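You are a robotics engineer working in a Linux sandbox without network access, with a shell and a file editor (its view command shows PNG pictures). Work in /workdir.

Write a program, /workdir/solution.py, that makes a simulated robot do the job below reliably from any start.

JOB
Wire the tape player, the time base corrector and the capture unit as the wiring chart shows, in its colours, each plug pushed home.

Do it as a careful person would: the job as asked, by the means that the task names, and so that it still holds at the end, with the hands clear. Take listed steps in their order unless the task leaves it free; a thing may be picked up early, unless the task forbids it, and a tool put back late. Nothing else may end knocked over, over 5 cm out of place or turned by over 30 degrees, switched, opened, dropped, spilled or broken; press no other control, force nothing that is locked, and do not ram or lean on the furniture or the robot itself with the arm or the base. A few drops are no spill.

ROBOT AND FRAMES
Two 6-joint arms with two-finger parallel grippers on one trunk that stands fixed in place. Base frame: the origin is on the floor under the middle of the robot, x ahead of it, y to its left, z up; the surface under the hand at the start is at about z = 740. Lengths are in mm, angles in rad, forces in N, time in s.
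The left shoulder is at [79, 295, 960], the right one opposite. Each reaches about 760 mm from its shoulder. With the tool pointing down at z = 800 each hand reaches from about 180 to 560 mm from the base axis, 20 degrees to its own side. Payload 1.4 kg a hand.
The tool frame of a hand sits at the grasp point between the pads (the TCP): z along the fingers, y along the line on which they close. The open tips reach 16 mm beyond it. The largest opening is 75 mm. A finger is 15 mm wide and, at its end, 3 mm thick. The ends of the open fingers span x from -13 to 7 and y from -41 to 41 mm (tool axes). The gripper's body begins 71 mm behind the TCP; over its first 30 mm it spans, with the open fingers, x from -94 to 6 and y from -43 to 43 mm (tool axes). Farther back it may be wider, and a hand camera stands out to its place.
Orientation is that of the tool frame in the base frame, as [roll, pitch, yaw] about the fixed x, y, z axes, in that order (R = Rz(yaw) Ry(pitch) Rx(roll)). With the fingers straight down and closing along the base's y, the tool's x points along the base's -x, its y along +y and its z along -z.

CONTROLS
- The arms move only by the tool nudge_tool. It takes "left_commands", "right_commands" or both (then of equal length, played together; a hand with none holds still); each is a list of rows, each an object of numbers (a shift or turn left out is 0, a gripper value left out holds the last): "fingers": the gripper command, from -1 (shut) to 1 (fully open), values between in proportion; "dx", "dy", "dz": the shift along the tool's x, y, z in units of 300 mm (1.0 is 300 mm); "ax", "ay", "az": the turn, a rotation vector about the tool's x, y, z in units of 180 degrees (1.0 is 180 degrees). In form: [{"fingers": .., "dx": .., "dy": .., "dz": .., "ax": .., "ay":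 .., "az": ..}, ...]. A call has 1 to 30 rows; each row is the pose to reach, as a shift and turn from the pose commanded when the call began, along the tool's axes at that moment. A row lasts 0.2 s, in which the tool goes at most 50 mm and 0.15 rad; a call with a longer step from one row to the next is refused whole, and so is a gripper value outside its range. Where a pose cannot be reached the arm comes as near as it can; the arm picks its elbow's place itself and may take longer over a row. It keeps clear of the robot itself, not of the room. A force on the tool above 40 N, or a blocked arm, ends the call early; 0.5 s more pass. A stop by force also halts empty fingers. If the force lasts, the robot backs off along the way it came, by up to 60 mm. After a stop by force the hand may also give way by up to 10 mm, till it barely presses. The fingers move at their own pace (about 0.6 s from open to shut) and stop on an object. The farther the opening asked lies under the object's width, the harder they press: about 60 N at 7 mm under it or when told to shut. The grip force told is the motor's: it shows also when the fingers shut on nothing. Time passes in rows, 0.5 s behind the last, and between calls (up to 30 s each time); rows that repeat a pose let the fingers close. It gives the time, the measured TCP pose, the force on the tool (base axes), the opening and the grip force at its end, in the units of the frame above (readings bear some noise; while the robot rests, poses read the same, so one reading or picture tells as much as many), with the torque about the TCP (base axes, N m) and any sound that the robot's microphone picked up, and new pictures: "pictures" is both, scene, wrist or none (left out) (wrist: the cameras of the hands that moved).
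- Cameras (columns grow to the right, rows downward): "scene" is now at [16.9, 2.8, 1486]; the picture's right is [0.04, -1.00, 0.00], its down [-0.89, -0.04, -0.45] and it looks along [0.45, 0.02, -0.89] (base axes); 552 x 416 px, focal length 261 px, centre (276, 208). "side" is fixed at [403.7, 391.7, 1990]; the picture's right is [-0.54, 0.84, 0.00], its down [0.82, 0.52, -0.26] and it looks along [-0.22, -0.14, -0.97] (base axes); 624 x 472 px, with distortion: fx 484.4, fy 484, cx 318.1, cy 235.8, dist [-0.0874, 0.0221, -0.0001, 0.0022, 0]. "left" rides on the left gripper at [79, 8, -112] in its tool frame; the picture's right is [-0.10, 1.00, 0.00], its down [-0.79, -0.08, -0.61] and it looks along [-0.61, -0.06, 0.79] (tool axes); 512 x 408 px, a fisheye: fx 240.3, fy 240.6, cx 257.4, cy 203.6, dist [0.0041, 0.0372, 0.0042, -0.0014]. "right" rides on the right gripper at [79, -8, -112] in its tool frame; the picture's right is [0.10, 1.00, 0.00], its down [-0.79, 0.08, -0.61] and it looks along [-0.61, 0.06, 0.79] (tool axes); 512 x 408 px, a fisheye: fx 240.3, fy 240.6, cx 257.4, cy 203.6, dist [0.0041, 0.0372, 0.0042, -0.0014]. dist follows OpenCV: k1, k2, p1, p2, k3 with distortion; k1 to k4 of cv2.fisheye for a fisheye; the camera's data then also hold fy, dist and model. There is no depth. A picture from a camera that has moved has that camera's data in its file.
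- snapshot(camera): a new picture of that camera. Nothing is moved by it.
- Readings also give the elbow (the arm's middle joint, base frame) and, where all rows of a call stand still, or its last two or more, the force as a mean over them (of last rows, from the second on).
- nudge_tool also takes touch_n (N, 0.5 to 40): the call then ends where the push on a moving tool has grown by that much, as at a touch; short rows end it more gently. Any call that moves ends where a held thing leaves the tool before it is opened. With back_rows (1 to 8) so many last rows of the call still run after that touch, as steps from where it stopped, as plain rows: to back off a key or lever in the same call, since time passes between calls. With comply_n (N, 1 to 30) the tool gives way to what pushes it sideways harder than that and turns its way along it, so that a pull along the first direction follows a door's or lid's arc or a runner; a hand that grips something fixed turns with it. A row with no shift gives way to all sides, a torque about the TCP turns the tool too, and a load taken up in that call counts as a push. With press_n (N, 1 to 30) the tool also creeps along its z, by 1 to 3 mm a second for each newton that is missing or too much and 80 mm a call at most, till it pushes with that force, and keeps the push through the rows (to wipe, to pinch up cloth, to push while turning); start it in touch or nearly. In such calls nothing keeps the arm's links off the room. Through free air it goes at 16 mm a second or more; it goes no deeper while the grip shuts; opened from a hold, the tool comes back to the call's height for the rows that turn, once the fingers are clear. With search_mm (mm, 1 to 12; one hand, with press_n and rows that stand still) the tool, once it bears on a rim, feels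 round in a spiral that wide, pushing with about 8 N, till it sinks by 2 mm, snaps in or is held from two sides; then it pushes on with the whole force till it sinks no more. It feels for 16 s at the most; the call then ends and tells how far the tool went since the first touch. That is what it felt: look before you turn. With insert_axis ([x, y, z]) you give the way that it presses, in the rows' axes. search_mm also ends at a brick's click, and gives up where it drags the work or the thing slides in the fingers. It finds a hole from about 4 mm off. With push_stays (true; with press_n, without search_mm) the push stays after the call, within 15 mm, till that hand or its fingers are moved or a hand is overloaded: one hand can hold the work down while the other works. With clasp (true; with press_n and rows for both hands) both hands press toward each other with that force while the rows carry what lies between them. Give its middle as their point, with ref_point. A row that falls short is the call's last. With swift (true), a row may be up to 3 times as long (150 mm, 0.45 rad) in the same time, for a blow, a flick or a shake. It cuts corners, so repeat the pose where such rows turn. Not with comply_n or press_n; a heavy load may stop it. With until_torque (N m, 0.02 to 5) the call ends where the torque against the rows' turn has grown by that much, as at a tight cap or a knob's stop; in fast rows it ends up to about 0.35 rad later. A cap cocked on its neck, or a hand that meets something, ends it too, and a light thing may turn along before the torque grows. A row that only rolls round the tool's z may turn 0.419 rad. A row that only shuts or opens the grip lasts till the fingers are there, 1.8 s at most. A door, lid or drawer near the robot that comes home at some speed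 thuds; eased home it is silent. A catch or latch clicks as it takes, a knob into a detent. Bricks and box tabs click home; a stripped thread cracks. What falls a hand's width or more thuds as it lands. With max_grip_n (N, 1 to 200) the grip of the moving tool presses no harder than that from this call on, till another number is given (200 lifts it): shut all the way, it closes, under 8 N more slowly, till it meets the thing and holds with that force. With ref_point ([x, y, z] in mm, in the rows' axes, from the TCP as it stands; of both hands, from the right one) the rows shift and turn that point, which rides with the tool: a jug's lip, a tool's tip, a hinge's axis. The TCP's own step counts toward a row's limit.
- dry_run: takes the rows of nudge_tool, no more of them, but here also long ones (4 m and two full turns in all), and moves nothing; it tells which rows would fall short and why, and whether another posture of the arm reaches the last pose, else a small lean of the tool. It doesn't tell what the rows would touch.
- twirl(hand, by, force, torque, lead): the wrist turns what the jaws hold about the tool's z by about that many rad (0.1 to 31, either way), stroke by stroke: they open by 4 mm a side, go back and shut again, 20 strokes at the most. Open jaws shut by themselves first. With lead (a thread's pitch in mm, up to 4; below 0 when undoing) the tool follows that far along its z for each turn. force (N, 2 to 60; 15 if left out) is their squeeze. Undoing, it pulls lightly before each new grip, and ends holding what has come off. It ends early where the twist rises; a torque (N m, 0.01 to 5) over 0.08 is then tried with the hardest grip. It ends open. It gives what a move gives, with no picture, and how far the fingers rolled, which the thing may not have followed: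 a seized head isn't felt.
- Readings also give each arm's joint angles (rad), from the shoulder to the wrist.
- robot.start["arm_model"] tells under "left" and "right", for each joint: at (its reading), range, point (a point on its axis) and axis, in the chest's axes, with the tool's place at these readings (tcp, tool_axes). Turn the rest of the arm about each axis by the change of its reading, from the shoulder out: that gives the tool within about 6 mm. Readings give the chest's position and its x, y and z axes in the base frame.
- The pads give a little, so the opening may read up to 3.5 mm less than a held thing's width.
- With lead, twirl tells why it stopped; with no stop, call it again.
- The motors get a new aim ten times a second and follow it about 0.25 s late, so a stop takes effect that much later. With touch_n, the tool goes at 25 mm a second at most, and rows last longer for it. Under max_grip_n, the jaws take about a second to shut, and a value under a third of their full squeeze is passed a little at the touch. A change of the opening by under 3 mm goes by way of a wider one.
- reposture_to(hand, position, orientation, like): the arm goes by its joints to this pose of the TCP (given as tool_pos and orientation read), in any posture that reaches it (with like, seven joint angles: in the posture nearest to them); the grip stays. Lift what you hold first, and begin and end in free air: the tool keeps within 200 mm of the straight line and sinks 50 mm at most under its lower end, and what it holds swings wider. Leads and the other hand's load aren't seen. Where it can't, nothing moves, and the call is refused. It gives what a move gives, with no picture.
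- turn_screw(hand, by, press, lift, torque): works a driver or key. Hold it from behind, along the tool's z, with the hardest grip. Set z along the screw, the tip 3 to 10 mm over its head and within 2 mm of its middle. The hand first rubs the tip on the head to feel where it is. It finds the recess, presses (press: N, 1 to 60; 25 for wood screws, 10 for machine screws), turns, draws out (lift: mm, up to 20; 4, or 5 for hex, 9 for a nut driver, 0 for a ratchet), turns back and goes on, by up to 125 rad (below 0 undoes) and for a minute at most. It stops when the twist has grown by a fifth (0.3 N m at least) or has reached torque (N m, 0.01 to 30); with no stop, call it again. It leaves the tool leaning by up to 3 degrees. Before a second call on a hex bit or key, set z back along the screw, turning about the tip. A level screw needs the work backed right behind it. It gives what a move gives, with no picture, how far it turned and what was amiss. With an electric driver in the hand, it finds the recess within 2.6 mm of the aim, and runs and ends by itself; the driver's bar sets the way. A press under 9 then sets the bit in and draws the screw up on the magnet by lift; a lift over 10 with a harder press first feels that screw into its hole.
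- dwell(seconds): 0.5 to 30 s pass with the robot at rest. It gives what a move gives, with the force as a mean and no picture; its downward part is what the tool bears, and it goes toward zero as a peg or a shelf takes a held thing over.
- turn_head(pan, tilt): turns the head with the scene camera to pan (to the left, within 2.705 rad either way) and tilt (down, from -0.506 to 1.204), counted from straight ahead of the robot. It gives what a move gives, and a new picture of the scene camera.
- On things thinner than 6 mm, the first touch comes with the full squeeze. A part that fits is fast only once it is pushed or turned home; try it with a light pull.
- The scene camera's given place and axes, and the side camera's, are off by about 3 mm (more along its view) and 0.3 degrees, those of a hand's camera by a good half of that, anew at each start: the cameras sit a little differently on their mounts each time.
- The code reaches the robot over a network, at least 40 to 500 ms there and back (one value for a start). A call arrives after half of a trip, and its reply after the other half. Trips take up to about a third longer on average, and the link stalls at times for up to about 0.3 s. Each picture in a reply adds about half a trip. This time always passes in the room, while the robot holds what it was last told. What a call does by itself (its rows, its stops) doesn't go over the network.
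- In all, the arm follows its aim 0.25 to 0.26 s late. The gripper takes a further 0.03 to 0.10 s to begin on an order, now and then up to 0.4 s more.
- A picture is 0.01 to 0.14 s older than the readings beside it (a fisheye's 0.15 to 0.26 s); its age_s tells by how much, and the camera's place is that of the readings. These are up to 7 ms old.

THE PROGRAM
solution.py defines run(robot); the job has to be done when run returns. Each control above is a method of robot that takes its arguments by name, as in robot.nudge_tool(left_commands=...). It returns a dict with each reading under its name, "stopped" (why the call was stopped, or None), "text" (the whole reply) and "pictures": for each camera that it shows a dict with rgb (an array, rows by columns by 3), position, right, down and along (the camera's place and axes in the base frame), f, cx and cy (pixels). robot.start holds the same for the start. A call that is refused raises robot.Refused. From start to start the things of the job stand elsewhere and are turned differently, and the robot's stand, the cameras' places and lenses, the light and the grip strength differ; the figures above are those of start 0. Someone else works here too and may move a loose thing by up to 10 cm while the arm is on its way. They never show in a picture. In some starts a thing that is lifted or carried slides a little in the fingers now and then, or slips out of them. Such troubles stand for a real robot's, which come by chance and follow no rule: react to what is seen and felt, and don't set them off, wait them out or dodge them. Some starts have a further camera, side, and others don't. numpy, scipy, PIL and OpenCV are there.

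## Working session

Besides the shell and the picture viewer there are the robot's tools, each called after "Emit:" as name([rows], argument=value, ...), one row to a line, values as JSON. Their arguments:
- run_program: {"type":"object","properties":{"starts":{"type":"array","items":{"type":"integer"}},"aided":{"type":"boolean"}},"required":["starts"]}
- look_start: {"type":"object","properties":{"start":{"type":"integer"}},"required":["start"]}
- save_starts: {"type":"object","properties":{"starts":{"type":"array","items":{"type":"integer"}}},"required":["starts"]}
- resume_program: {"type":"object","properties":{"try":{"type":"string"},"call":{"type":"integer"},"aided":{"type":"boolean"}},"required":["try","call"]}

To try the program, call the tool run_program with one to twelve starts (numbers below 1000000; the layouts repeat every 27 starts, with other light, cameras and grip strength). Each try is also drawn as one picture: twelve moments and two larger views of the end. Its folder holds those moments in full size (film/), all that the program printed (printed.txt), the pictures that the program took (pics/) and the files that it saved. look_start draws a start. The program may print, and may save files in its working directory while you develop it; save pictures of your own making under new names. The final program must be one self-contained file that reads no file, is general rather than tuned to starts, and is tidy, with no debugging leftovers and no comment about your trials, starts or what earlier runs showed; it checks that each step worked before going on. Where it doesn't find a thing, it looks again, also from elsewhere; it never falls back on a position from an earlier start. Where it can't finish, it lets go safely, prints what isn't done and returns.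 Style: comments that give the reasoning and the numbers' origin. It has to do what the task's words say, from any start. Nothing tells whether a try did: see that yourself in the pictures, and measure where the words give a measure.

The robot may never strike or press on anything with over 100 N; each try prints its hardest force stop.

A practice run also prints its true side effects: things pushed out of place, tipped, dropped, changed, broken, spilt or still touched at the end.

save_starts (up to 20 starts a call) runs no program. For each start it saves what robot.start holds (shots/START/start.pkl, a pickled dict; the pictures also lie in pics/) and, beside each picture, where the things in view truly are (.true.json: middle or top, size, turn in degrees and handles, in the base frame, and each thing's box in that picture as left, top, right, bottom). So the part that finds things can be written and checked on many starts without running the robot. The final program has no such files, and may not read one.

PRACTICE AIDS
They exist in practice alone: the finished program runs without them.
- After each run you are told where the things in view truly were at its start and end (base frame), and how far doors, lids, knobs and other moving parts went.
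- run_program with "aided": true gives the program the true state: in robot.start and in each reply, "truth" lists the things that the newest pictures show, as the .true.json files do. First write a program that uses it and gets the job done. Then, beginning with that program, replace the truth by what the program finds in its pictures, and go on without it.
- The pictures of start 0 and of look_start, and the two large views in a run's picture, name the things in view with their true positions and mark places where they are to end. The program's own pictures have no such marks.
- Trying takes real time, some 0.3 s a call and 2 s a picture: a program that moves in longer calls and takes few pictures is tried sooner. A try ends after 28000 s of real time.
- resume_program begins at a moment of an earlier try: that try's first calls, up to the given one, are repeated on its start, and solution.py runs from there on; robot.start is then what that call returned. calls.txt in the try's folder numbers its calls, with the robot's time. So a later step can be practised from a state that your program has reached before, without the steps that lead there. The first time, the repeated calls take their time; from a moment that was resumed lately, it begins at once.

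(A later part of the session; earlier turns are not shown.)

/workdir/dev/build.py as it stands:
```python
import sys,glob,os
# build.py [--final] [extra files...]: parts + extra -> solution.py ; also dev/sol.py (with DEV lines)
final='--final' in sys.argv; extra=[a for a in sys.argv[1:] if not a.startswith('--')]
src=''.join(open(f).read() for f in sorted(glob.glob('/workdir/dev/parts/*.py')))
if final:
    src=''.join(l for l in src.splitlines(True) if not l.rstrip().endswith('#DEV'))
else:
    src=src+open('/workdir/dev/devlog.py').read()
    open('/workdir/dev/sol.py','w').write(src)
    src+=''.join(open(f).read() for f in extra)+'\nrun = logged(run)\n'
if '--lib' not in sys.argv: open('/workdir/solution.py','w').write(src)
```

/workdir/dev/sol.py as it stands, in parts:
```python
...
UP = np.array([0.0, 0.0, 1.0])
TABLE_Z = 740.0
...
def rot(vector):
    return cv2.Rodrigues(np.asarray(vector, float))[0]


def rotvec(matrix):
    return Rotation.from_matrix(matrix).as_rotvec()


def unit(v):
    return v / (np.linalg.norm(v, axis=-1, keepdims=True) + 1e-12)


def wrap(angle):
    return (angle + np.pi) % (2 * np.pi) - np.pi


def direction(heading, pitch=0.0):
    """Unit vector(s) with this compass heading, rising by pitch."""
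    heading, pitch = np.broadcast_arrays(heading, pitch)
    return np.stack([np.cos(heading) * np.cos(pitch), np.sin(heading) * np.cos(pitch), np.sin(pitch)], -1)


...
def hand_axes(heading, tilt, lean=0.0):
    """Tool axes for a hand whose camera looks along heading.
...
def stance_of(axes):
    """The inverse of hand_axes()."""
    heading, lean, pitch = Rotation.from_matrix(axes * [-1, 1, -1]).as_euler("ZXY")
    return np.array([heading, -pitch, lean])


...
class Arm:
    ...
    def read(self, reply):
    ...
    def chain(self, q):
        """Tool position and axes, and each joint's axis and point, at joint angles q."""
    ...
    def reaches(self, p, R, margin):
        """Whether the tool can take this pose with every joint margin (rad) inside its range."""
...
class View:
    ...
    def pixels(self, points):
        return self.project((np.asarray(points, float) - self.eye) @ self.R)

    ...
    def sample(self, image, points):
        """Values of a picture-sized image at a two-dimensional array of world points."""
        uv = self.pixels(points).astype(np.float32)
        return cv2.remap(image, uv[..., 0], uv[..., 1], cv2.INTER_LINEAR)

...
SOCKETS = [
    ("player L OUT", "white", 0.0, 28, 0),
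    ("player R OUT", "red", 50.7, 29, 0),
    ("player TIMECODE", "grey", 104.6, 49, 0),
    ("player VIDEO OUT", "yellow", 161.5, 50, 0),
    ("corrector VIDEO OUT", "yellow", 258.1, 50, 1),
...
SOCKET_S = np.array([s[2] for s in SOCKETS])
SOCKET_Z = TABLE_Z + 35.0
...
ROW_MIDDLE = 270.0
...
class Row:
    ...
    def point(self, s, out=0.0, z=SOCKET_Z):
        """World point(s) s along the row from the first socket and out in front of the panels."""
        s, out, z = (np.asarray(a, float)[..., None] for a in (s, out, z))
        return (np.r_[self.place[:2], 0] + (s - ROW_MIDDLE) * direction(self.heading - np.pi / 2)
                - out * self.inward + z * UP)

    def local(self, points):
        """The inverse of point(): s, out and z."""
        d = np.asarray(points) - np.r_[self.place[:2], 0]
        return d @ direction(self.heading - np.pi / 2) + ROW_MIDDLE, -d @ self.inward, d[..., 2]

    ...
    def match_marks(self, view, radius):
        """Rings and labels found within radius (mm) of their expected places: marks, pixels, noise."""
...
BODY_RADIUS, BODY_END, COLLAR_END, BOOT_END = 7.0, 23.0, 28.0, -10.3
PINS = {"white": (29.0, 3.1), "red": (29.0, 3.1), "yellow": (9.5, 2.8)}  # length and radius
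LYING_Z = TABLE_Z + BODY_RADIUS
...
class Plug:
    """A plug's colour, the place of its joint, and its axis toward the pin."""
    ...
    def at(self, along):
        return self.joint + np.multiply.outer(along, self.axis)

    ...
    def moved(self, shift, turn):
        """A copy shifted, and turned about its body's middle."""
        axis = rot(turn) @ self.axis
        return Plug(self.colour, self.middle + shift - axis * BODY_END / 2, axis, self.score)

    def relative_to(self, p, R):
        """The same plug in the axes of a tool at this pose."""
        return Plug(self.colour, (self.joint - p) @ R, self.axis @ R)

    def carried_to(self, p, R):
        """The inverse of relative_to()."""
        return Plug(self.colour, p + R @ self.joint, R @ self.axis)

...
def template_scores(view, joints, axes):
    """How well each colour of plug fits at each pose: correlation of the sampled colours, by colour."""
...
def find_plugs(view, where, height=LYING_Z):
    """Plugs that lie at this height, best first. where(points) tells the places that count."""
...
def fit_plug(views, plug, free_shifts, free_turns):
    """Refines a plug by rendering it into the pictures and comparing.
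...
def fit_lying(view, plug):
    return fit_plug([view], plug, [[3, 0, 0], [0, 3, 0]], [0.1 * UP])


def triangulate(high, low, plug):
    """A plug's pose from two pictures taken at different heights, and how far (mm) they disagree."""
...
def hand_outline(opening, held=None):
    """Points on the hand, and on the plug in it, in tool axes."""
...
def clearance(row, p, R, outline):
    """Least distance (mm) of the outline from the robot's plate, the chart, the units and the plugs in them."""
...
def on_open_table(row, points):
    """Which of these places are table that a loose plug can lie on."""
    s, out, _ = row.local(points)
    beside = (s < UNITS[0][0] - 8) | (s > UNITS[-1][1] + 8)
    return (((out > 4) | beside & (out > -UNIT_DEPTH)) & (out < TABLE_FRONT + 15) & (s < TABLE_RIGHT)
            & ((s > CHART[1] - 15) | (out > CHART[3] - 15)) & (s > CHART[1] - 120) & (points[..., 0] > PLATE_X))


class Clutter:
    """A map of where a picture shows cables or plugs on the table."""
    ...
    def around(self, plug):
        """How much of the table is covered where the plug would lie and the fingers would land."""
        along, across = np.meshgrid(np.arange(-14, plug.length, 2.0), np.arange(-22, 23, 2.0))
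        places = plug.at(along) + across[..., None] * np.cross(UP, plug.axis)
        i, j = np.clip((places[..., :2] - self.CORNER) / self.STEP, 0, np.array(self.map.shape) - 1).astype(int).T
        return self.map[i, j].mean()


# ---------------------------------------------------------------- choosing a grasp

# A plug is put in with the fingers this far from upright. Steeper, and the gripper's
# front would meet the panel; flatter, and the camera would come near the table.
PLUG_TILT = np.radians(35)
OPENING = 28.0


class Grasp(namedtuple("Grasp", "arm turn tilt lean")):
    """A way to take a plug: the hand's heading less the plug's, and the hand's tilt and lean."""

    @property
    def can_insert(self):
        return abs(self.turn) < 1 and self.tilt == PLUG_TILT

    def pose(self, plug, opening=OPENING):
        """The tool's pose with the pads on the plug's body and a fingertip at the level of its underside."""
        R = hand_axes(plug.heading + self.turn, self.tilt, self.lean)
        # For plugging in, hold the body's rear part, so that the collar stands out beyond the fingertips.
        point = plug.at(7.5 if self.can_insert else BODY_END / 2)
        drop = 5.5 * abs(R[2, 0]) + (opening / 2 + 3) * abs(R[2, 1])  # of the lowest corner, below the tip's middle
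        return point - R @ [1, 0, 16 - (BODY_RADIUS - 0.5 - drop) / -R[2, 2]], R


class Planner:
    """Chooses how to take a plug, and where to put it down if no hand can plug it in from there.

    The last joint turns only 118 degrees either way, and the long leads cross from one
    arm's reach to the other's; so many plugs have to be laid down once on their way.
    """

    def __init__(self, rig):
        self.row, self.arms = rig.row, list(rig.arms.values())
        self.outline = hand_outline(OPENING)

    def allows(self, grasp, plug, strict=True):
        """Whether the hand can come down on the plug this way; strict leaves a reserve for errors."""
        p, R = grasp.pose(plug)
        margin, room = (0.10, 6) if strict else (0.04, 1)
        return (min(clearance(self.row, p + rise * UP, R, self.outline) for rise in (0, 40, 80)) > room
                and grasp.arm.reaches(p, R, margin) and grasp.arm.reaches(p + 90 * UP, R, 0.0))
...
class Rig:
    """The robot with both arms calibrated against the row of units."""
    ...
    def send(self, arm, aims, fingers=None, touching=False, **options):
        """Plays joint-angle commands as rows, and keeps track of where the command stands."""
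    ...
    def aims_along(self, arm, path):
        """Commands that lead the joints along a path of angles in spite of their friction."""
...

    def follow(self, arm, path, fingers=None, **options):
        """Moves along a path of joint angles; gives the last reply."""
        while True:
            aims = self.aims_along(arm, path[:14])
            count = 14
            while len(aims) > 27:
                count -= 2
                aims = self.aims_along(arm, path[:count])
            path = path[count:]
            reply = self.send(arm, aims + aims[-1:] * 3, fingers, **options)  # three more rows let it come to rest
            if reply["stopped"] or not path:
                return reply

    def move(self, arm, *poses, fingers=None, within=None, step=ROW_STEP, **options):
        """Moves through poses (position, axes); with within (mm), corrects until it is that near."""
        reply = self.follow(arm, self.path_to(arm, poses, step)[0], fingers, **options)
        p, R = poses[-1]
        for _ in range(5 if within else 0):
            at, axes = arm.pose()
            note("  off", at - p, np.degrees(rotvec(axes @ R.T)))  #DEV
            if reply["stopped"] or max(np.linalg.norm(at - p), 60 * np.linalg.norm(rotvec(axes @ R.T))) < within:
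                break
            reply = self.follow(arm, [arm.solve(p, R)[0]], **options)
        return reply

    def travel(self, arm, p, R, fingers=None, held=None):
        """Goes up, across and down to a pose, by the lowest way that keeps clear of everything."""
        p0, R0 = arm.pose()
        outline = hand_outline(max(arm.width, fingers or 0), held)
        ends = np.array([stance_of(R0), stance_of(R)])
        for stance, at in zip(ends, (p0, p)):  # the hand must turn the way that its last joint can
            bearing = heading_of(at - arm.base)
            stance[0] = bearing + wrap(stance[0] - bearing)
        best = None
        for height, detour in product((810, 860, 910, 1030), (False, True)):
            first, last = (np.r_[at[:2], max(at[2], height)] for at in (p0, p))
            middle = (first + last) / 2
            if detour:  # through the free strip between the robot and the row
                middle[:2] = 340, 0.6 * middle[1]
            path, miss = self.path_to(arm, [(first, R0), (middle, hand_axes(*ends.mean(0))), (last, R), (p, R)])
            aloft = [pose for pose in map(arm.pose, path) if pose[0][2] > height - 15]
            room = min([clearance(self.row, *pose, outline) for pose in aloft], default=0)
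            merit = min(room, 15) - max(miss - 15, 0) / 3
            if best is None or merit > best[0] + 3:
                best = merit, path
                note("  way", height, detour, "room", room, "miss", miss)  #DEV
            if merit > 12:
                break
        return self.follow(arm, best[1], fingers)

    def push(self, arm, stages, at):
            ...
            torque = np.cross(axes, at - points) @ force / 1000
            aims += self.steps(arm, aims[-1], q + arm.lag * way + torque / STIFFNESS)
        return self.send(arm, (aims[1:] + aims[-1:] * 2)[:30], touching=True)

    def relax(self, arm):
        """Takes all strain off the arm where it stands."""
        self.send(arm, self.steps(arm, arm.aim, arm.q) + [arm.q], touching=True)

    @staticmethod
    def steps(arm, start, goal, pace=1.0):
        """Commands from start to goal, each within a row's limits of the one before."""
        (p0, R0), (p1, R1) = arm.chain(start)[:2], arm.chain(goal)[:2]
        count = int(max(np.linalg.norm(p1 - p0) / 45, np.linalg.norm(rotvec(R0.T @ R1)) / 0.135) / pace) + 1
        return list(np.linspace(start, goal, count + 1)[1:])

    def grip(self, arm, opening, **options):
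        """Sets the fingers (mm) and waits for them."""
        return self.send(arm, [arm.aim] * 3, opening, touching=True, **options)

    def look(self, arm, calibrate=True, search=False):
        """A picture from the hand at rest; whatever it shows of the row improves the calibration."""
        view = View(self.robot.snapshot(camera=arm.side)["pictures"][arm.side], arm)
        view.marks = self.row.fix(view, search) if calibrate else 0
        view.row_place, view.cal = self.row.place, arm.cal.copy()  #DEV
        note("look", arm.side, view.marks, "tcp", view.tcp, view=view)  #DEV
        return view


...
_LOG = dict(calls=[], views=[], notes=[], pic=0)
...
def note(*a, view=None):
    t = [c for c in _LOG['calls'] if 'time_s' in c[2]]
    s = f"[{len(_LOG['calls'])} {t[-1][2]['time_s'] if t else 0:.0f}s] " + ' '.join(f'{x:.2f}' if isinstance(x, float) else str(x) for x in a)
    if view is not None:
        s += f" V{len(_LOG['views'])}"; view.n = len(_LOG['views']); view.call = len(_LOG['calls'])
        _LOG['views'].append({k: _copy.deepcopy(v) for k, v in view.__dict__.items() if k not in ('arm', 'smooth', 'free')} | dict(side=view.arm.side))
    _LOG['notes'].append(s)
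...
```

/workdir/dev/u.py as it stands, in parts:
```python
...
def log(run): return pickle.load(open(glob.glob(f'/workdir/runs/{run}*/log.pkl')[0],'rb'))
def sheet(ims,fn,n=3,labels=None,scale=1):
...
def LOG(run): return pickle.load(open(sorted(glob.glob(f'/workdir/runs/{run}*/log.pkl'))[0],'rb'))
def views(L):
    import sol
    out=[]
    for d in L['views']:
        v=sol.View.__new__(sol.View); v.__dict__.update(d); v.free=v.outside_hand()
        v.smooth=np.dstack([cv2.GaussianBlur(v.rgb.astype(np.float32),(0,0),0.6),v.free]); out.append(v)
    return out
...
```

View /workdir/dev/v/a6.png

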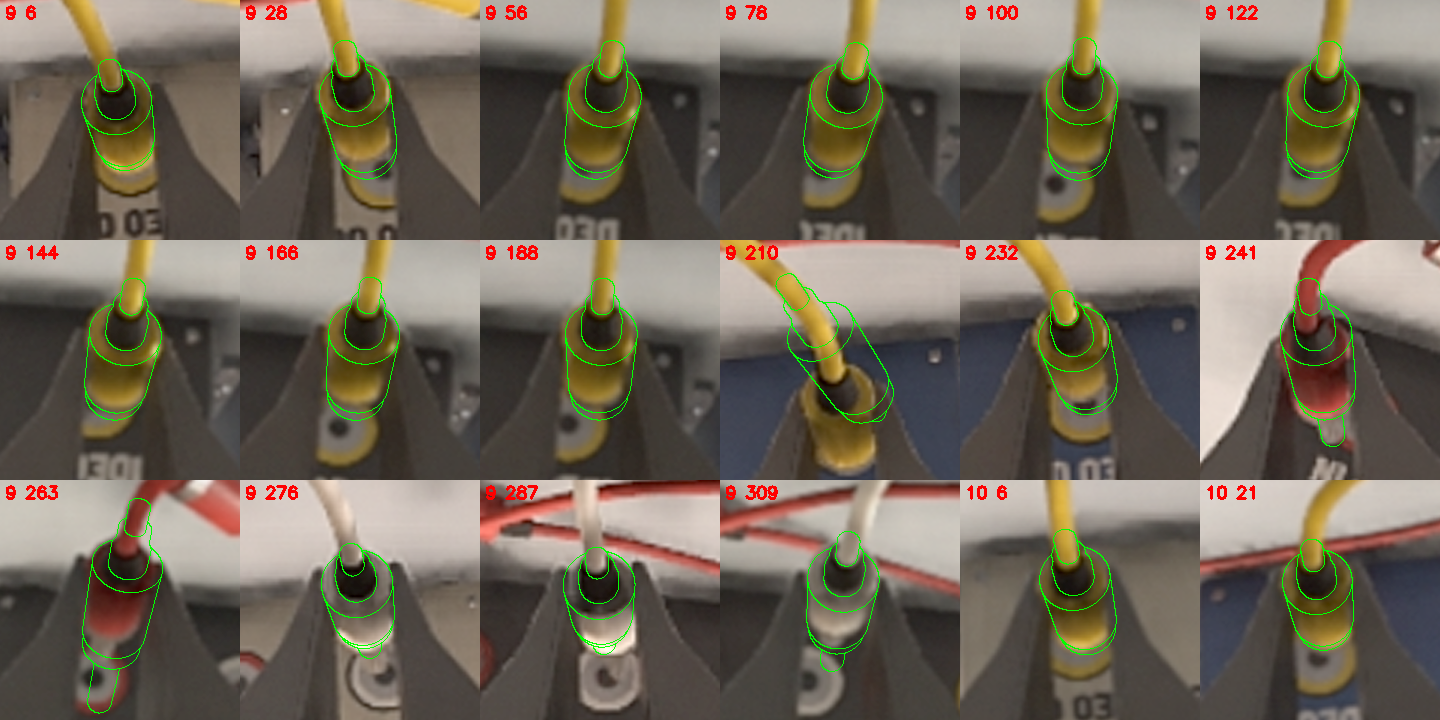

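```bash
cd /workdir/dev; grep -A30 "1563 2243s\] PLAN" ../runs/014_start9/notes.txt | grep -v " send " | cut -c1-170 | head -16; cat > a7.py <<'E'
from u import *
from sol import *
L=LOG('014_start9'); V=views(L)
ims=[]
for i in (207,208,209,210,211,229):
    v=V[i]; c=v.pixels(v.tcp+v.tool@[0,0,10 if i>208 else 40 if i==208 else 90]).astype(int)
    ims.append(v.rgb[max(c[1]-60,0):c[1]+60,c[0]-60:c[0]+60][::-1,::-1])
sheet(ims,'a7.png',6,None,2)
E
python a7.py
```

```text
[1563 2243s] PLAN 4 <yellow [ 424.1 -198.5  747. ] h-72.5 p0.0 s0.89> left [ 0. 35.  0.] None None
[1563 2243s]   way 810 False room 106.10 miss 28.16
[1564 2252s]   way 810 False room 61.07 miss 1.08
[1566 2261s]    TEXT left hand out of reach, approached as far as the arm can: row 13 (row 13: the arm is stretched; short by 10.0 mm and 0.017 rad)
[1567 2261s] look left 3 tcp [ 436.67 -195.76  867.27] V207
[1567 2261s] hover <yellow [ 424.1 -198.5  747. ] h-72.5 p0.0 s0.89> [<yellow [ 421.1 -198.3  747. ] h-72.9 p0.0 s0.93>]
[1568 2264s]   off [-1.27  6.22 -3.32] [0.87 0.45 0.17]
[1569 2265s]   off [-2.74  5.69 -4.74] [ 1.51  0.89 -0.1 ]
[1570 2267s]   off [-2.83  5.44 -3.68] [ 1.32  1.02 -0.05]
[1571 2268s]   off [-2.42  1.41 -4.7 ] [ 0.48  0.42 -0.36]
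[1572 2270s]   off [-0.78 -1.19 -3.04] [-0.16  0.05 -0.25]
[1574 2272s] look left 0 tcp [ 419.46 -199.69  778.  ] V208
[1574 2272s] low <yellow [ 424.2 -205.5  736.6] h-72.9 p0.0 s0.93> 2.54
[1575 2274s]   off [-0.01 -0.4  13.61] [-0.16  0.1   0.15]
[1576 2276s]   off [-0.59  0.42 11.87] [-0.15  0.22  0.06]
[1577 2278s]   off [ 0.08 -0.49 13.62] [-0.29  0.11  0.06]
```

View /workdir/dev/v/a7.png

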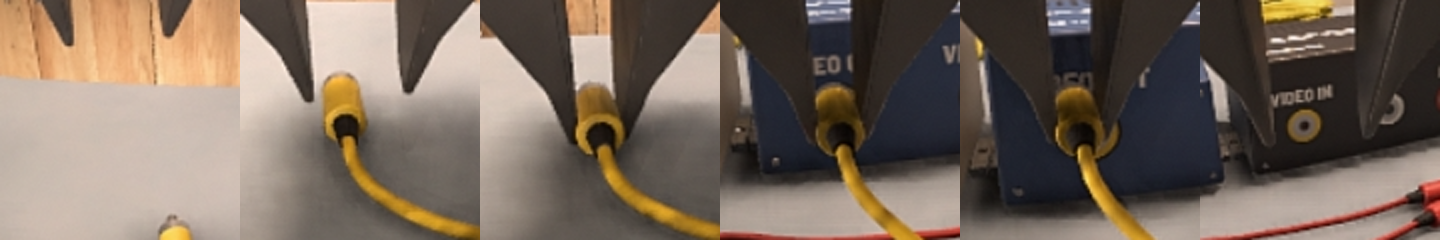

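```bash
cd /workdir/dev; for r in 9 10 20; do grep -A2 "heard" ../runs/014_start$r/notes.txt | grep "press\|heard" | sed 's/  */ /g' | cut -c1-110 | paste - - | sed 's/\[[0-9]* [0-9]*s\]//g'; done; grep -h TEXT ../runs/01[345]*/notes.txt | sed 's/^[^]]*\] *//; s/[0-9.]\+/N/g' | sort | uniq -c | sort -rn | head
```

```text
 TEXT heard: snap	 press [ -1.59 -15.07 1.06] (12,) tip [ -1.88 -17.03 1.67] F [-14.9 -0.1 -0.4]
 TEXT heard: snap	 TEXT heard: snap
 press [ 2.34 -26.01 -0.6 ] (12,) tip [ 2.62 -28.97 -0.37] F [-13.1 -0.1 -0.7]	 TEXT heard: snap
 TEXT heard: snap	 press [ -2.02 -10.79 2.56] (12,) tip [ -2.52 -12.69 3.2 ] F [-11.7 0.7 -1.3]
 TEXT heard: snap	 press [ -5.57 -15.88 1.1 ] (15,) tip [ -6.27 -17.8 1.57] F [-18.4 0.6 -0.7]
 TEXT heard: snap	 press [ -2.64 -13.48 -1.01] (12,) tip [ -3.42 -14.94 -0.57] F [-14.3 1.5 0.9]
 TEXT heard: snap	 press [ 1.33 -35.4 1.31] (9,) tip [ 1.34 -34.49 1.01] F [-14.4 -0.7 0.7]
 TEXT heard: snap	 TEXT heard: snap
 TEXT heard: snap	 press [ -0.67 -15.62 0.39] (12,) tip [ -0.68 -16.57 0.67] F [-13.7 0.3 -0.2]
 TEXT heard: snap	 press [ 2.35 -14.12 0.75] (15,) tip [ 2.42 -16.07 1.54] F [-13.6 -0.3 -2.9]
 TEXT heard: snap	 press [ -2.38 -14.51 1.26] (15,) tip [ -2.74 -15.86 1.89] F [-18.5 0.8 0.5]
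 TEXT heard: snap	 TEXT heard: snap
 TEXT heard: snap	 TEXT heard: snap
 press [ -1.79 -31.18 5.64] (12,) tip [ -2.21 -32.81 4.57] F [-15.7 4.3 -0.1]	
     82 TEXT stopped in row N (right hand): the arm was blocked; the commanded pose is now the measured one
     81 TEXT stopped in row N (left hand): the arm was blocked; the commanded pose is now the measured one
     20 TEXT heard: snap
      3 TEXT right hand out of reach, approached as far as the arm can: row N (row N: the arm is stretched; short by N mm and N rad)
      1 TEXT right hand out of reach, approached as far as the arm can: row N (row N: joint N at its end (N is at the shoulder); short by N mm and N rad)
      1 TEXT left hand out of reach, approached as far as the arm can: row N (row N: the arm is stretched; short by N mm and N rad)
```

```bash
cd /workdir/dev; grep -n "STRETCHED" parts/*.py; python - <<'E'
p='parts/45_room.py'; s=open(p).read()
i=s.index('# ---------------------------------------------------------------- choosing a grasp')
s=s[:i]+'''# ---------------------------------------------------------------- choosing a grasp

# A plug is put in with the fingers this far from upright. Steeper, and the gripper's
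# front would meet the panel; flatter, and the camera would come near the table.
PLUG_TILT = np.radians(35)
OPENING = 28.0
# Places along a plug (mm) for the pads. Only held at the body's rear can it be plugged in, for
# the collar must stand out beyond the fingertips. The others serve where something is in the way.
REAR, MIDDLE, FRONT, BOOT, PIN = 7.5, 11.5, 22.0, -12.0, 44.0


class Grasp(namedtuple("Grasp", "arm turn tilt lean along")):
    """A way to take a plug: the hand's heading less the plug's, its tilt and lean, and the place held."""

    @property
    def settled(self):
        """The grasp once the pads have turned the plug parallel to them and the hand is upright again."""
        return self._replace(turn=round(self.turn / np.pi) * np.pi, lean=0.0)

    def pose(self, plug, opening=OPENING):
        """The tool's pose with the pads on the plug and a fingertip at the level of its underside."""
        R = hand_axes(plug.heading + self.turn, self.tilt, self.lean)
        drop = 5.5 * abs(R[2, 0]) + (opening / 2 + 3) * abs(R[2, 1])  # of the lowest corner, below the tip's middle
        return plug.at(self.along) - R @ [1, 0, 16 - (BODY_RADIUS - 0.5 - drop) / -R[2, 2]], R


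class Planner:
    """Chooses how to take a plug, and where to put it down if no hand can plug it in from there.

    The last joint turns only 118 degrees either way, and the long leads cross from one
    arm's reach to the other's; so many plugs have to be laid down once on their way.
    """

    def __init__(self, rig):
        self.row, self.arms = rig.row, list(rig.arms.values())
        self.outline = hand_outline(OPENING)

    def allows(self, grasp, plug, room=6.0, margin=0.1):
        """Whether the hand can come down on the plug with this much room (mm) and joint margin (rad)."""
        p, R = grasp.pose(plug)
        return (all(clearance(self.row, p + rise * UP, R, self.outline) > room for rise in (0, 40, 80))
                and grasp.arm.reaches(p, R, margin) and grasp.arm.reaches(p + 90 * UP, R, 0.0))

    def leans(self, socket):
        """For each arm that reaches the socket, the least lean with which it does; the best arm first."""
        found = {}
        place = self.row.point(SOCKET_S[socket])
        for lean, arm in product(np.radians([0, 12, 24]), sorted(self.arms, key=lambda a: -a.sign * place[1])):
            R = hand_axes(self.row.heading, PLUG_TILT, -arm.sign * lean)
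            if arm not in found and all(arm.reaches(place + 11 * UP - out * self.row.inward, R, 0.15) for out in (15, 90)):
                found[arm] = -arm.sign * lean
        return found

    def direct(self, plug, arms, turns=(0, -6, 6, -12, 12)):
        """A grasp after which one of these arms can put the plug in, or None."""
        grasps = (Grasp(arm, turn, PLUG_TILT, 0.0, REAR) for turn in np.radians(turns) for arm in arms)
        return next((grasp for grasp in grasps if self.allows(grasp, plug)), None)

    def any_grasps(self, plug, along, room):
        """The ways to take the plug at this place along it, the plainest first."""
        grasps = []
        for lean, turn in ((0, 0), (0, -12), (0, 12), (0, -25), (0, 25), *product((15, -15, 28, -28), (0, -20, 20))):
            for tilt, flip, arm in product((15, -8, 35), (0, 180), self.arms):
                grasp = Grasp(arm, *np.radians([flip + turn, tilt, lean]), along)
                if all(other.settled != grasp.settled for other in grasps) and self.allows(grasp, plug, room):
                    grasps.append(grasp)
        return grasps

    def resting_place(self, colour, grasps, socket, clutter, within):
        """One of the grasps, and a free place where it can lay the plug for a direct grasp; or None.

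        within(place) tells whether the lead reaches that far.
        """
        goal, arms, spots = self.row.point(SOCKET_S[socket], 130), list(self.leans(socket)), []
        headings = np.radians([0, -25, 25, -45, 45, -65, 65])
        for out, y, heading in product((65, 85, 105, 130, 160), np.arange(-240, 241, 20), headings):
            joint = self.row.point(self.row.local([0, y, 0])[0], out, LYING_Z)
            spot = Plug(colour, joint, direction(self.row.heading + heading))
            if self.row.local(spot.tip)[1] > 25 and within(joint):
                spots.append((12 * clutter.around(spot) + np.linalg.norm(joint - goal) / 300 + 0.3 * abs(heading), spot))
        second_best = None
        for _, spot in sorted(spots, key=lambda s: s[0]):
            # It may come to rest a little turned, or pulled back by its cable.
            likely = [spot.moved(-8 * self.row.inward, turn * UP) for turn in (-0.2, 0.2)]
            good = all(self.direct(plug, arms, (0,)) for plug in likely)
            if good or second_best is None:
                grasp = next((grasp for grasp in grasps if self.allows(grasp.settled, spot)), None)
                if grasp and good:
                    return grasp, spot
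                second_best = second_best or grasp and (grasp, spot)
        return second_best

    def plan(self, plug, socket, clutter, within, failures):
        """A grasp and the place to lay the plug down (None: plug it in); or None if it can't be taken.

        After failures at this plug, such as a cable lying across it, other places along it are tried.
        """
        grasp = self.direct(plug, list(self.leans(socket))) if failures < 1 else None
        if grasp:
            return grasp, None
        places = [MIDDLE, BOOT, PIN if plug.length > PIN else FRONT]
        places = np.roll(places, -failures)
        for room, along in product((6.0, -4.0), places):  # the hand's outline is drawn some 5 mm too large
            grasps = self.any_grasps(plug, along, room)
            plan = grasps and self.resting_place(plug.colour, grasps, socket, clutter, within)
            if plan:
                return plan
        return None
'''
open(p,'w').write(s)

p='parts/50_rig.py'; s=open(p).read()
old=s[s.index('    @staticmethod\n    def steps'):s.index('    def grip(')]
s=s.replace(old,'''    @staticmethod
    def steps(arm, start, goal):
        """Commands from start to goal, each within a row's limits of the one before."""
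        count = 1
        while True:
            aims = np.linspace(start, goal, count + 1)
            poses = [arm.chain(aim)[:2] for aim in aims]
            worst = max(max(np.linalg.norm(p1 - p0) / 47, np.linalg.norm(rotvec(R0.T @ R1)) / 0.14)
                        for (p0, R0), (p1, R1) in zip(poses, poses[1:]))
            if worst <= 1:
                return list(aims[1:])
            count = int(count * worst) + 1

''')
old=s[s.index('    def follow('):s.index('    def move(')]
s=s.replace(old,'''    def follow(self, arm, path, fingers=None, **options):
        """Moves along a path of joint angles; gives the last reply."""
        while True:
            for count in range(14, 0, -1):  # as much of it as fits into one call
                aims = self.aims_along(arm, path[:count])[:28]
                if len(aims) < 28:
                    break
            path = path[count:]
            reply = self.send(arm, aims + aims[-1:] * min(3, 30 - len(aims)), fingers, **options)  # and come to rest
            if reply["stopped"] or not path:
                return reply

''')
s=s.replace('''            merit = min(room, 15) - max(miss - 15, 0) / 3
''','''            jump = np.abs(np.diff([arm.q] + path, axis=0)).max()  # large where the arm would have to flip over
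            merit = min(room, 15) - max(miss - 15, 0) / 3 - 100 * max(jump - 0.4, 0)
''')
s=s.replace('''"room", room, "miss", miss)''','''"room", room, "miss", miss, "jump", jump)''')
s=s.replace('''        """Goes up, across and down to a pose, by the lowest way that keeps clear of everything."""''',
'''        """Goes up, across and down to a pose, by the lowest way that keeps clear; gives whether it got there."""''')
s=s.replace('''        return self.follow(arm, best[1], fingers)
''','''        return not self.follow(arm, best[1], fingers)["stopped"]
''')
open(p,'w').write(s)
E
cat > parts/60_hands.py <<'E'


# ---------------------------------------------------------------- taking, laying down, plugging in

BODY_GRIP = (10.0, 15.0)  # the 14 mm body reads 12.5 between the soft pads; with a cable beside it, over 15
EMPTY_GRIP = 1.5
SEATED = 29.0  # from the panel to the joint of a plug that is home


def holds(arm):
    return arm.width > EMPTY_GRIP


def holds_body(arm):
    return BODY_GRIP[0] < arm.width < BODY_GRIP[1]


def plugs_near(view, plug, radius):
    return find_plugs(view, lambda points: np.linalg.norm((points - plug.middle)[:, :2], axis=1) < radius)


def refit_held(view, held):
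    """The plug in the hand, measured anew across the line of sight; only a touch can tell how far off it is."""
    plug = held.carried_to(view.tcp, view.tool)
    side = view.tool[:, 1]
    lift = unit(np.cross(plug.middle - view.eye, side))
    # It may have slid, so first seek the black boot amid the body, which is bright in red light whatever its colour.
    shifts = np.arange(-14, 15)
    boot = [plug.at(along) + across * side for along, across in product((-5, -3, -1), (-1.5, 0, 1.5))]
    top = np.cross(side, plug.axis) * np.sign(np.cross(side, plug.axis)[2])
    body = [plug.joint + 5.5 * way for way in (side, -side, top, unit(top + side), unit(top - side))]
    boot, body = (view.sample(view.smooth, points + shifts[:, None, None] * lift)[..., 0] for points in (boot, body))
    contrast = np.log(np.sort(body, 1)[:, 1] + 10) - np.log(boot.mean(1) + 10)
    plug = plug.moved(shifts[np.argmax(contrast - 0.01 * np.abs(shifts))] * lift, 0 * UP)
    return fit_plug([view], plug, [1.5 * side, 2 * lift], []).relative_to(view.tcp, view.tool)


class Hands:
    """Moves single plugs."""

    def __init__(self, rig, planner):
        self.rig, self.row, self.planner = rig, rig.row, planner

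    def let_go(self, arm, opening=26.0):
        """Takes the strain off the arm, opens the fingers a little and lifts them clear."""
        self.rig.relax(arm)
        self.rig.grip(arm, opening)
        p, R = arm.pose()
        self.rig.move(arm, (p + 25 * UP, R), (p + 60 * UP - 10 * self.row.inward, R), step=12)

    def pick(self, plug, grasp):
        """Takes a plug from the table.

        Gives the outcome ("held", "gone" or "failed") and the plug's pose in the hand.
        Unless it is held, the fingers are open and clear.
        """
        rig, arm = self.rig, grasp.arm
        p, R = grasp.pose(plug)
        if not rig.travel(arm, p + 95 * UP, R, fingers=OPENING):
            return "failed", None
        high = rig.look(arm)
        seen = [other for other in plugs_near(high, plug, 55) if other.score > 0.62]
        same = [other for other in seen if other.colour == plug.colour and other.axis @ plug.axis > 0.8]
        note("hover", plug, seen)  #DEV
        if not same:
            return "gone", None
        nearest = min(same, key=lambda other: np.linalg.norm(other.middle - plug.middle))
        planned, plug = plug, fit_lying(high, nearest)
        if not self.planner.allows(grasp, plug, room=0.0, margin=0.04):
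            grasp = grasp._replace(turn=grasp.turn + wrap(planned.heading - plug.heading))  # keep the planned heading
            if not self.planner.allows(grasp, plug, room=-8.0, margin=0.02):
                return "gone" if np.linalg.norm(plug.middle - planned.middle) > 15 else "failed", None
        # Beside another plug, open only so far that the finger enters the groove between the two.
        spacing = min([np.linalg.norm(other.middle - plug.middle) for other in seen if other is not nearest], default=99)
        opening = float(np.clip(2 * spacing - 20, 21, OPENING))
        p, R = grasp.pose(plug, opening)
        rig.move(arm, (p + 24 * UP, R), fingers=opening, within=2.5)
        plug, disagreement = triangulate(high, rig.look(arm, calibrate=False), plug)
        note("low", plug, disagreement)  #DEV
        if disagreement > 5 or abs(plug.joint[2] - LYING_Z) > 12:  # it has been moved meanwhile
            rig.move(arm, (p + 60 * UP, R))
            return "gone", None
        p, R = grasp.pose(plug, opening)
        rig.move(arm, (p - UP, R), within=2.5, step=8, touching=True)
        note("down", (arm.pose()[0] - p) @ hand_axes(stance_of(R)[0], 0) * [-1, 1, -1])  #DEV
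        rig.grip(arm, 0)
        note("grip", arm.width)  #DEV
        if not (holds_body(arm) if grasp.along == REAR else EMPTY_GRIP < arm.width < BODY_GRIP[1] + 1):
            rig.look(arm, calibrate=False)  #DEV
            self.let_go(arm, opening)
            return "failed", None
        # Closing has centred the plug between the pads and set it parallel to them.
        held = plug.relative_to(*arm.pose())
        axis = unit(held.axis * [1, 0, 1])
        held = Plug(held.colour, held.at(grasp.along) * [1, 0, 1] - axis * grasp.along, axis)
        if grasp.along == REAR:
            prior = held  #DEV
            held = refit_held(rig.look(arm, calibrate=False), held)
            note("HELD", prior.joint, prior.axis, held.joint, arm.width)  #DEV
            _LOG.setdefault("held", []).append((len(_LOG["views"]) - 1, prior.__dict__, held.__dict__))  #DEV
        return "held", held

    def lay_down(self, grasp, held, spot):
        """Carries the plug to a place on the table and leaves it there. Gives where it should be."""
        rig, arm = self.rig, grasp.arm
        R = hand_axes(spot.heading + grasp.settled.turn, grasp.tilt)
        p = spot.middle - R @ held.middle
        p[2] = max(p[2], TABLE_Z - (hand_outline(14) @ R.T)[:, 2].min() - 1)
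        if rig.travel(arm, p + 30 * UP, R, held=held) and holds(arm):
            rig.look(arm)
            rig.move(arm, (p, R), within=3, step=10, touching=True)
        plug = held.carried_to(*arm.pose())
        note("LAID", plug, arm.width)  #DEV
        self.put_away(arm)
        return plug

    def put_away(self, arm):
        """Lowers what the hand may still hold to the table, out in front of the row, and lets go."""
        p, R = arm.pose()
        if holds(arm) and p[2] > TABLE_Z + 28:
            s, out, _ = self.row.local(p)
            self.rig.relax(arm)
            self.rig.move(arm, *[(self.row.point(s, max(out, 85), z), R) for z in (p[2], TABLE_Z + 20)], step=12, touching=True)
        self.let_go(arm)

    def push_home(self, socket, short):
        """Takes hold of a plug that sticks short (mm) of its seat, and pushes it on."""
        rig = self.rig
        arm, lean = next(iter(self.planner.leans(socket).items()))
        plug = Plug(SOCKETS[socket][1], self.row.point(SOCKET_S[socket], SEATED + short), self.row.inward)
        R = hand_axes(self.row.heading, PLUG_TILT, lean)
        p = plug.at(REAR - 2) - R @ [1, 0, 10]
        if rig.travel(arm, p + 45 * UP, R, fingers=OPENING):
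            rig.look(arm)
            rig.move(arm, (p + 20 * UP, R), within=2.5)
            rig.move(arm, (p, R), within=2.5, step=8)
            rig.grip(arm, 0)
            if holds_body(arm):
                rig.relax(arm)
                snapped = Insertion(rig, arm, plug.relative_to(*arm.pose()), socket, lean).drive()
                note("PUSHED", socket, short, snapped)  #DEV
            self.let_go(arm)


class Insertion:
    """Puts the plug in one hand into one socket.

    The joints stick and slip, so the tip lands some 2 mm from its aim, and the hole
    takes it only from about 1.5 mm off. Rubbing it round a small spiral closes that gap.
    """

    # Where to centre the spiral (mm to the right and up), try after try.
    AIMS = [(0, 0), (0, -2), (0, 3), (3.5, -1), (-3.5, -1), (0, -6)]
    # Under a push the links bend, so that the tip is read this much deeper and higher than it is (mm/N).
    FLEX_IN, FLEX_UP = 0.3, 0.18

    def __init__(self, rig, arm, held, socket, lean):
        self.rig, self.row, self.arm, self.held, self.socket, self.lean = rig, rig.row, arm, held, socket, lean

    def pose(self, right, gap, up):
        """The tool's pose that has the plug square to the panel and its tip so far from the socket's mouth."""
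        R = hand_axes(self.row.heading, PLUG_TILT, self.lean)
        R = rot(np.cross(R @ self.held.axis, self.row.inward)) @ R
        return self.row.point(SOCKET_S[self.socket] + right, gap, SOCKET_Z + up) - R @ self.held.tip, R

    def tip(self):
        """The inverse of pose(), for the arm as it stands."""
        place = self.row.local(self.held.carried_to(*self.arm.pose()).tip)
        return np.array(place) - [SOCKET_S[self.socket], 0, SOCKET_Z]

    def true_gap(self):
        return self.tip()[1] - self.FLEX_IN * self.arm.force @ self.row.inward

    def push(self, stages):
        """Leads the tip through stages (place, force); gives whether the plug was heard to snap in."""
        stages = [(*self.pose(*place), force) for place, force in stages]
        return "snap" in self.rig.push(self.arm, stages, self.row.point(SOCKET_S[self.socket]))["text"]

    def press(self, step, *forces):
        """Presses straight on, aiming step (mm) deeper; gives how far the tip went and whether it snapped in."""
        before = self.tip()
        snapped = self.push([(before - [0, step, 0], force * self.row.inward) for force in forces])
        note("  press", forces, "tip", self.tip(), "F", self.arm.force)  #DEV
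        return before[1] - self.tip()[1], snapped

    def land(self, right, up):
        """Sets the tip lightly on the panel; gives whether the plug is still in the fingers."""
        rig, arm = self.rig, self.arm
        for gap, within in ((20, None), (6, 2.5)):
            rig.move(arm, self.pose(right, gap, up), within=within)
            if not holds_body(arm):
                return False
            self.held = refit_held(rig.look(arm), self.held)
        rig.move(arm, self.pose(right, -3, up), touching=True)
        note("LAND", self.socket, right, up, "tip", self.tip(), "held", self.held.joint)  #DEV
        for _ in range(3):  # a push that meets nothing carries the soft wrist some 4 mm a newton
            if self.press(0.6, 1, 2)[0] < 3.5:
                break
        return holds_body(arm)

    def rub(self, right, up):
        """Three widening turns, 3 mm out, at 4 N. The tip sticks unless it is also pushed along its way."""
        gap, across, stages = self.tip()[1], direction(self.row.heading - np.pi / 2), []
        for k in range(26):
            cos, sin, part = np.cos(k * np.pi / 4), np.sin(k * np.pi / 4), min(1, (k + 2) / 22)
            place = right + 3 * part * cos, gap, up + 4 * self.FLEX_UP + 3 * part * sin
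            stages.append((place, 4 * self.row.inward + 1.4 * (1 + part) * (cos * UP - sin * across)))
        snapped = self.push(stages)
        note("  rub tip", self.tip(), "F", self.arm.force)  #DEV
        return snapped

    def drive(self):
        """Pushes ever harder while the plug doesn't advance; gives whether it snapped in (that takes 9 to 15 N)."""
        force = 6
        for _ in range(16):
            went, snapped = self.press(3, force)
            force += 3 * (went < 1.5)
            if snapped or force > 21 or not holds_body(self.arm):
                break
        return snapped

    def run(self):
        """Gives "home", "partly" (it sticks in the socket), "missed" or "lost"."""
        rig, arm = self.rig, self.arm
        if rig.travel(arm, *self.pose(0, 40, 12), held=self.held) and holds_body(arm):
            self.held = refit_held(rig.look(arm), self.held)
        else:
            return "lost"
        for right, up in self.AIMS:
            if not self.land(right, up):
                return "lost"
            panel = self.true_gap()
            if self.rub(right, up) or self.drive():
                note("HOME", self.socket, self.held.colour, arm.side, "panel %.1f end %.1f" % (panel, self.true_gap()))  #DEV
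                return "home"
            if not holds_body(arm):
                return "lost"
            rig.relax(arm)
            note("NOSNAP panel %.1f end %.1f" % (panel, self.true_gap()), self.tip())  #DEV
            if self.true_gap() < panel - 12:  # a long pin is well in, and the fingertips have met the panel
                return "partly"
            rig.move(arm, self.pose(right, self.tip()[1] + 20, up), touching=True)
            note("  back", self.tip(), "F", arm.force)  #DEV
            if self.true_gap() < panel - 3:  # it withstands a light pull
                return "partly"
        return "missed"
E
cat > parts/70_job.py <<'E'


# ---------------------------------------------------------------- the job

# The wiring chart: each lead's colour and its two sockets. The first is the one farther from
# where the lead lies; filled first, it leaves the table round the second plug free. The two
# yellow leads are told apart by the half of the table that they lie on.
WIRING = [("yellow", "corrector VIDEO IN", "player VIDEO OUT"),
          ("yellow", "corrector VIDEO OUT", "capture VIDEO IN"),
          ("red", "player R OUT", "capture R IN"),
          ("white", "capture L IN", "player L OUT")]
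SOCKET_NAMES = [s[0] for s in SOCKETS]


class Lead:
    def __init__(self, colour, *names):
        self.colour, self.sockets = colour, [SOCKET_NAMES.index(name) for name in names]
        self.left = SOCKET_S[self.sockets[1]] < ROW_MIDDLE
        self.span = abs(np.diff(SOCKET_S[self.sockets])[0])
        self.last_seen = []  # places of its loose plugs


class Job:
    def __init__(self, robot):
        self.rig = Rig(robot)
        self.row, self.planner = self.rig.row, Planner(self.rig)
        self.hands = Hands(self.rig, self.planner)
        self.leads = [Lead(*line) for line in WIRING]
        self.home = set()

    def park(self, arm):
        """High and to its own side: above the chart and out of the other arm's way."""
        p = np.array([230, 400 * arm.sign, 1045])
        for _ in range(2):
            if np.linalg.norm(arm.pose()[0] - p) > 60:
                self.rig.travel(arm, p, hand_axes(0, 0))

    def use(self, arm):
        for other in self.rig.arms.values():
            if other is not arm:
                self.park(other)

    def calibrate(self, arm):
        """Looks at the row with this hand until it is recognised."""
        self.use(arm)
        for x, y, z, tilt in ((340, 120, 910, 33), (330, 0, 900, 33), (330, 220, 920, 30), (300, 60, 960, 15)):
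            self.rig.move(arm, (np.array([x, y * arm.sign, z]), hand_axes(0, np.radians(tilt))))
            if self.rig.look(arm, search=True).marks >= 6:
                return True
        return False

    def look_from(self, p, tilt):
        """A picture from near p, by the arm on that side, with the hand square to the row."""
        arm = self.rig.arms["left" if p[1] > 0 else "right"]
        self.use(arm)
        R, outline = hand_axes(self.row.heading, tilt), hand_outline(75)
        for _ in range(30):
            if clearance(self.row, p, R, outline) > 15 and arm.reaches(p, R, 0.05):
                break
            p = p + 15 * unit([320, 100 * arm.sign, 920] - p)
        self.rig.travel(arm, p, R, fingers=75)
        return self.rig.look(arm)

    def survey(self, place):
        """A picture of the table round a place, which it has just short of the fingertips."""
        return self.look_from(np.r_[np.clip(place[0] - 10, 240, 460), place[1], 900], 0.0)

    def loose_plugs(self, view, lead):
        seated = view.pixels(self.row.point(SOCKET_S[list(self.row.plugged)], SEATED + 4))

        def counts(points):
            apart = np.linalg.norm(view.pixels(points)[:, None] - seated, axis=2).min(1, initial=99)
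            return on_open_table(self.row, points) & (apart > 8)

        plugs = [plug for plug in find_plugs(view, counts) if plug.colour == lead.colour]
        if any(other is not lead and other.colour == lead.colour and not self.row.plugged >= set(other.sockets)
               for other in self.leads):
            plugs = [plug for plug in plugs if (self.row.local(plug.middle)[0] < ROW_MIDDLE) == lead.left
                     or any(np.linalg.norm(plug.middle - place) < 90 for place in lead.last_seen)]
        return plugs

    def sightings(self, lead, refuted):
        """Yields a lead's loose plugs with the picture that shows them, looking from ever more places."""
        places = [(20, 110), (20, 220), (-60, 20), (150, 60), (200, 170), (350, 100), (500, 130)]
        places = lead.last_seen + [self.row.point(s if lead.left else 540 - s, out) for s, out in places]
        doubtful = []
        for place in places:
            view = self.survey(place)
            plugs = [plug for plug in self.loose_plugs(view, lead)
                     if sum(np.linalg.norm(plug.middle - other) < 12 for other in refuted) < 2]
            note("survey", place, plugs)  #DEV
            sure = [fit_lying(view, plug) for plug in plugs[:2] if plug.score > 0.8]
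            if sure:
                yield sure, view
            doubtful += [(plug, view) for plug in plugs if 0.62 < plug.score <= 0.8]
        for plug, view in sorted(doubtful, key=lambda d: -d[0].score):
            yield [fit_lying(view, plug)], view

    def connect(self, lead, socket):
        """Brings one plug of a lead into a socket; gives whether it is in."""
        anchors = [self.row.point(SOCKET_S[i]) for i in lead.sockets if i in self.row.plugged]

        def within(place):  # each lead has over 200 mm to spare
            return all(np.linalg.norm(place - anchor) < lead.span + 90 for anchor in anchors)

        in_hand, failed, refuted = None, [], []
        for _ in range(12):
            plans = []
            for plugs, view in self.sightings(lead, refuted):
                clutter = Clutter(view)
                # Go on with the plug last handled; else take the one that later plugs would hem in first.
                plugs.sort(key=lambda plug: self.row.local(plug.middle)[1] if in_hand is None
                           else np.linalg.norm(plug.middle - in_hand))
                for plug in plugs:
                    failures = sum(np.linalg.norm(plug.middle - place) < 15 for place in failed)
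                    plan = None if plans else self.planner.plan(plug, socket, clutter, within, failures)
                    plans += [(plug, *plan)] if plan else []
                if plans:
                    break
            if not plans:
                return False
            plug, grasp, spot = plans[0]
            note("PLAN", socket, plug, np.round(self.row.local(plug.middle)[:2]), grasp.arm.side, np.degrees(grasp[1:4]), grasp.along, spot, spot and clutter.around(spot))  #DEV
            others = [other.middle for other in plugs if other is not plug] or lead.last_seen[1:2]
            arm, place = grasp.arm, plug.middle
            self.use(arm)
            outcome, held = self.hands.pick(plug, grasp)
            if outcome != "held":
                note("PICK FAILED", outcome)  #DEV
                (failed if outcome == "failed" else refuted).append(place)
            elif spot is not None:
                in_hand = place = self.hands.lay_down(grasp, held, spot).middle
            else:
                outcome = Insertion(self.rig, arm, held, socket, self.planner.leans(socket)[arm]).run()
                note("OUTCOME", socket, outcome)  #DEV
                if outcome in ("home", "partly"):
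                    self.hands.let_go(arm)
                    self.row.plugged.add(socket)
                    if outcome == "home" or self.secure([socket]):
                        lead.last_seen = others
                        return True
                else:
                    self.hands.put_away(arm)
                in_hand = place = arm.pose()[0]
            lead.last_seen = [place] + others
        return False

    def inspect(self, sockets):
        """How far (mm) the plug in each of these neighbouring sockets stands short of home; None where there is none."""
        view = self.look_from(self.row.point(SOCKET_S[sockets].mean(), 35, 875), np.radians(15))
        plugged, self.row.plugged = self.row.plugged, set()
        rings = [s for s, z in self.row.match_marks(view, 3)[0] if z == SOCKET_Z]
        self.row.plugged, found = plugged, {}
        for socket in sockets:
            colour = SOCKETS[socket][1]
            joints = self.row.point(SOCKET_S[socket], SEATED + np.arange(-3, PINS[colour][0]))
            scores = template_scores(view, joints, np.tile(self.row.inward, (len(joints), 1)))[colour]
            # The long pin is hidden, so every plug is drawn with the short one.
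            plug = fit_plug([view], Plug("yellow", joints[scores.argmax()], self.row.inward),
                            [2 * self.row.inward, np.cross(UP, self.row.inward)], [])
            empty = SOCKET_S[socket] in rings and scores.max() < 0.5
            found[socket] = None if empty else self.row.local(plug.joint)[1] - SEATED
            note("INSPECT", socket, view.marks, "ring", SOCKET_S[socket] in rings, "score", float(scores.max()), int(scores.argmax()) - 3, found[socket], f"V{view.n}")  #DEV
        return found

    def secure(self, sockets):
        """Looks at the plugs in neighbouring sockets and pushes on any that is not home; gives whether all are in."""
        for attempt in range(3):
            loose = False
            for socket, short in self.inspect(sockets).items():
                self.home.discard(socket)
                if short is None:
                    self.row.plugged.discard(socket)
                elif short < 3.5:
                    self.home.add(socket)
                elif attempt < 2:
                    loose = True
                    self.use(next(iter(self.planner.leans(socket))))
                    self.hands.push_home(socket, short)
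            if not loose:
                break
        return self.row.plugged >= set(sockets)

    def wire(self):
        if not all(self.calibrate(self.rig.arms[side]) for side in ("right", "left")):
            return
        for _ in range(3):  # what one lead hinders may work once the others are out of the way
            for lead in self.leads:
                for socket in lead.sockets:
                    if socket not in self.row.plugged:
                        self.connect(lead, socket)
            for group in ([0, 1], [3, 4], [5, 6], [7, 8]):
                if self.row.plugged & set(group):
                    self.secure([socket for socket in group if socket in self.row.plugged])
            if len(self.row.plugged) == 2 * len(self.leads):
                break


def run(robot):
    job = Job(robot)
    try:
        job.wire()
    except robot.Refused as refusal:
        print(f"Stopped, because the robot refused a move: {refusal}")
        note("REFUSED", _tb.format_exc())  #DEV
        for arm in job.rig.arms.values():
            if arm.width < OPENING:
                job.hands.put_away(arm)
    for arm in job.rig.arms.values():
        job.park(arm)
    missing = [SOCKET_NAMES[socket] for lead in job.leads for socket in lead.sockets if socket not in job.home]
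    print("Not done: no plug is home in " + ", ".join(missing) + "." if missing else "All four leads are plugged home.")
E
python build.py && python -m pyflakes ../solution.py 2>&1 | head; cat > a8.py <<'E'
from u import *
from sol import *
def mk(d): return Plug(d['colour'],d['joint'],d['axis'])
for run in ('014_start9','014_start10','014_start20'):
    L=LOG(run); V=views(L); o=''
    for i,prior,held in L['held']:
        H=mk(held)
        if abs(H.axis[2]-.57)>.05: continue
        R=[]
        for j in (i,i+1,i+2,i+3):
            v=V[j]
            if not 10<v.width<15: break
            for d in (-7,0,7):
                G=Plug(H.colour,H.joint+d*np.array([.84,0,.54]),H.axis); R.append((refit_held(v,G).joint-H.joint)@[.84,0,.54])
        o+=f' {H.colour[0]}{i}:{min(R):.1f}..{max(R):.1f}'
    print(o)
E
python a8.py
```

```text
parts/10_arm.py:65:STRETCHED = 0.7  # under this angle the elbow is nearly straight, and small errors grow large
parts/10_arm.py:83:        self.limits[2, 0] = STRETCHED - 0.25
parts/10_arm.py:159:        return miss < 1 and q[2] > STRETCHED + margin
python3.13: No module named pyflakes
 y5:-1.5..-0.5 y27:-1.0..-0.1 y55:-0.3..1.2 y77:-0.3..0.6 y99:-0.5..2.1 y121:-0.2..0.7 y143:-0.2..0.7 y165:-1.0..1.1 y187:-0.3..2.5 y209:-13.2..18.1 y231:-0.5..0.4 r240:0.0..0.4 r262:-3.4..0.0 w275:-0.9..-0.0 w286:-0.8..-0.0 w308:-1.7..-0.5
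 y5:-0.7..-0.1 y20:-1.0..-0.2 y42:-0.0..0.7 y64:-0.0..0.8 y84:-0.1..0.4 y123:-1.2..-0.3 y145:-0.4..0.1 r170:-2.0..0.3 w185:-1.6..-0.1 w196:-1.9..-0.1
 y5:-1.5..0.4 y28:-1.1..0.2 y36:-0.1..1.1 y58:-0.4..0.7 y71:-0.0..0.7 r89:-1.7..-0.2 r105:-0.3..0.1 w120:-1.0..-0.1 w131:-1.2..-0.0
```

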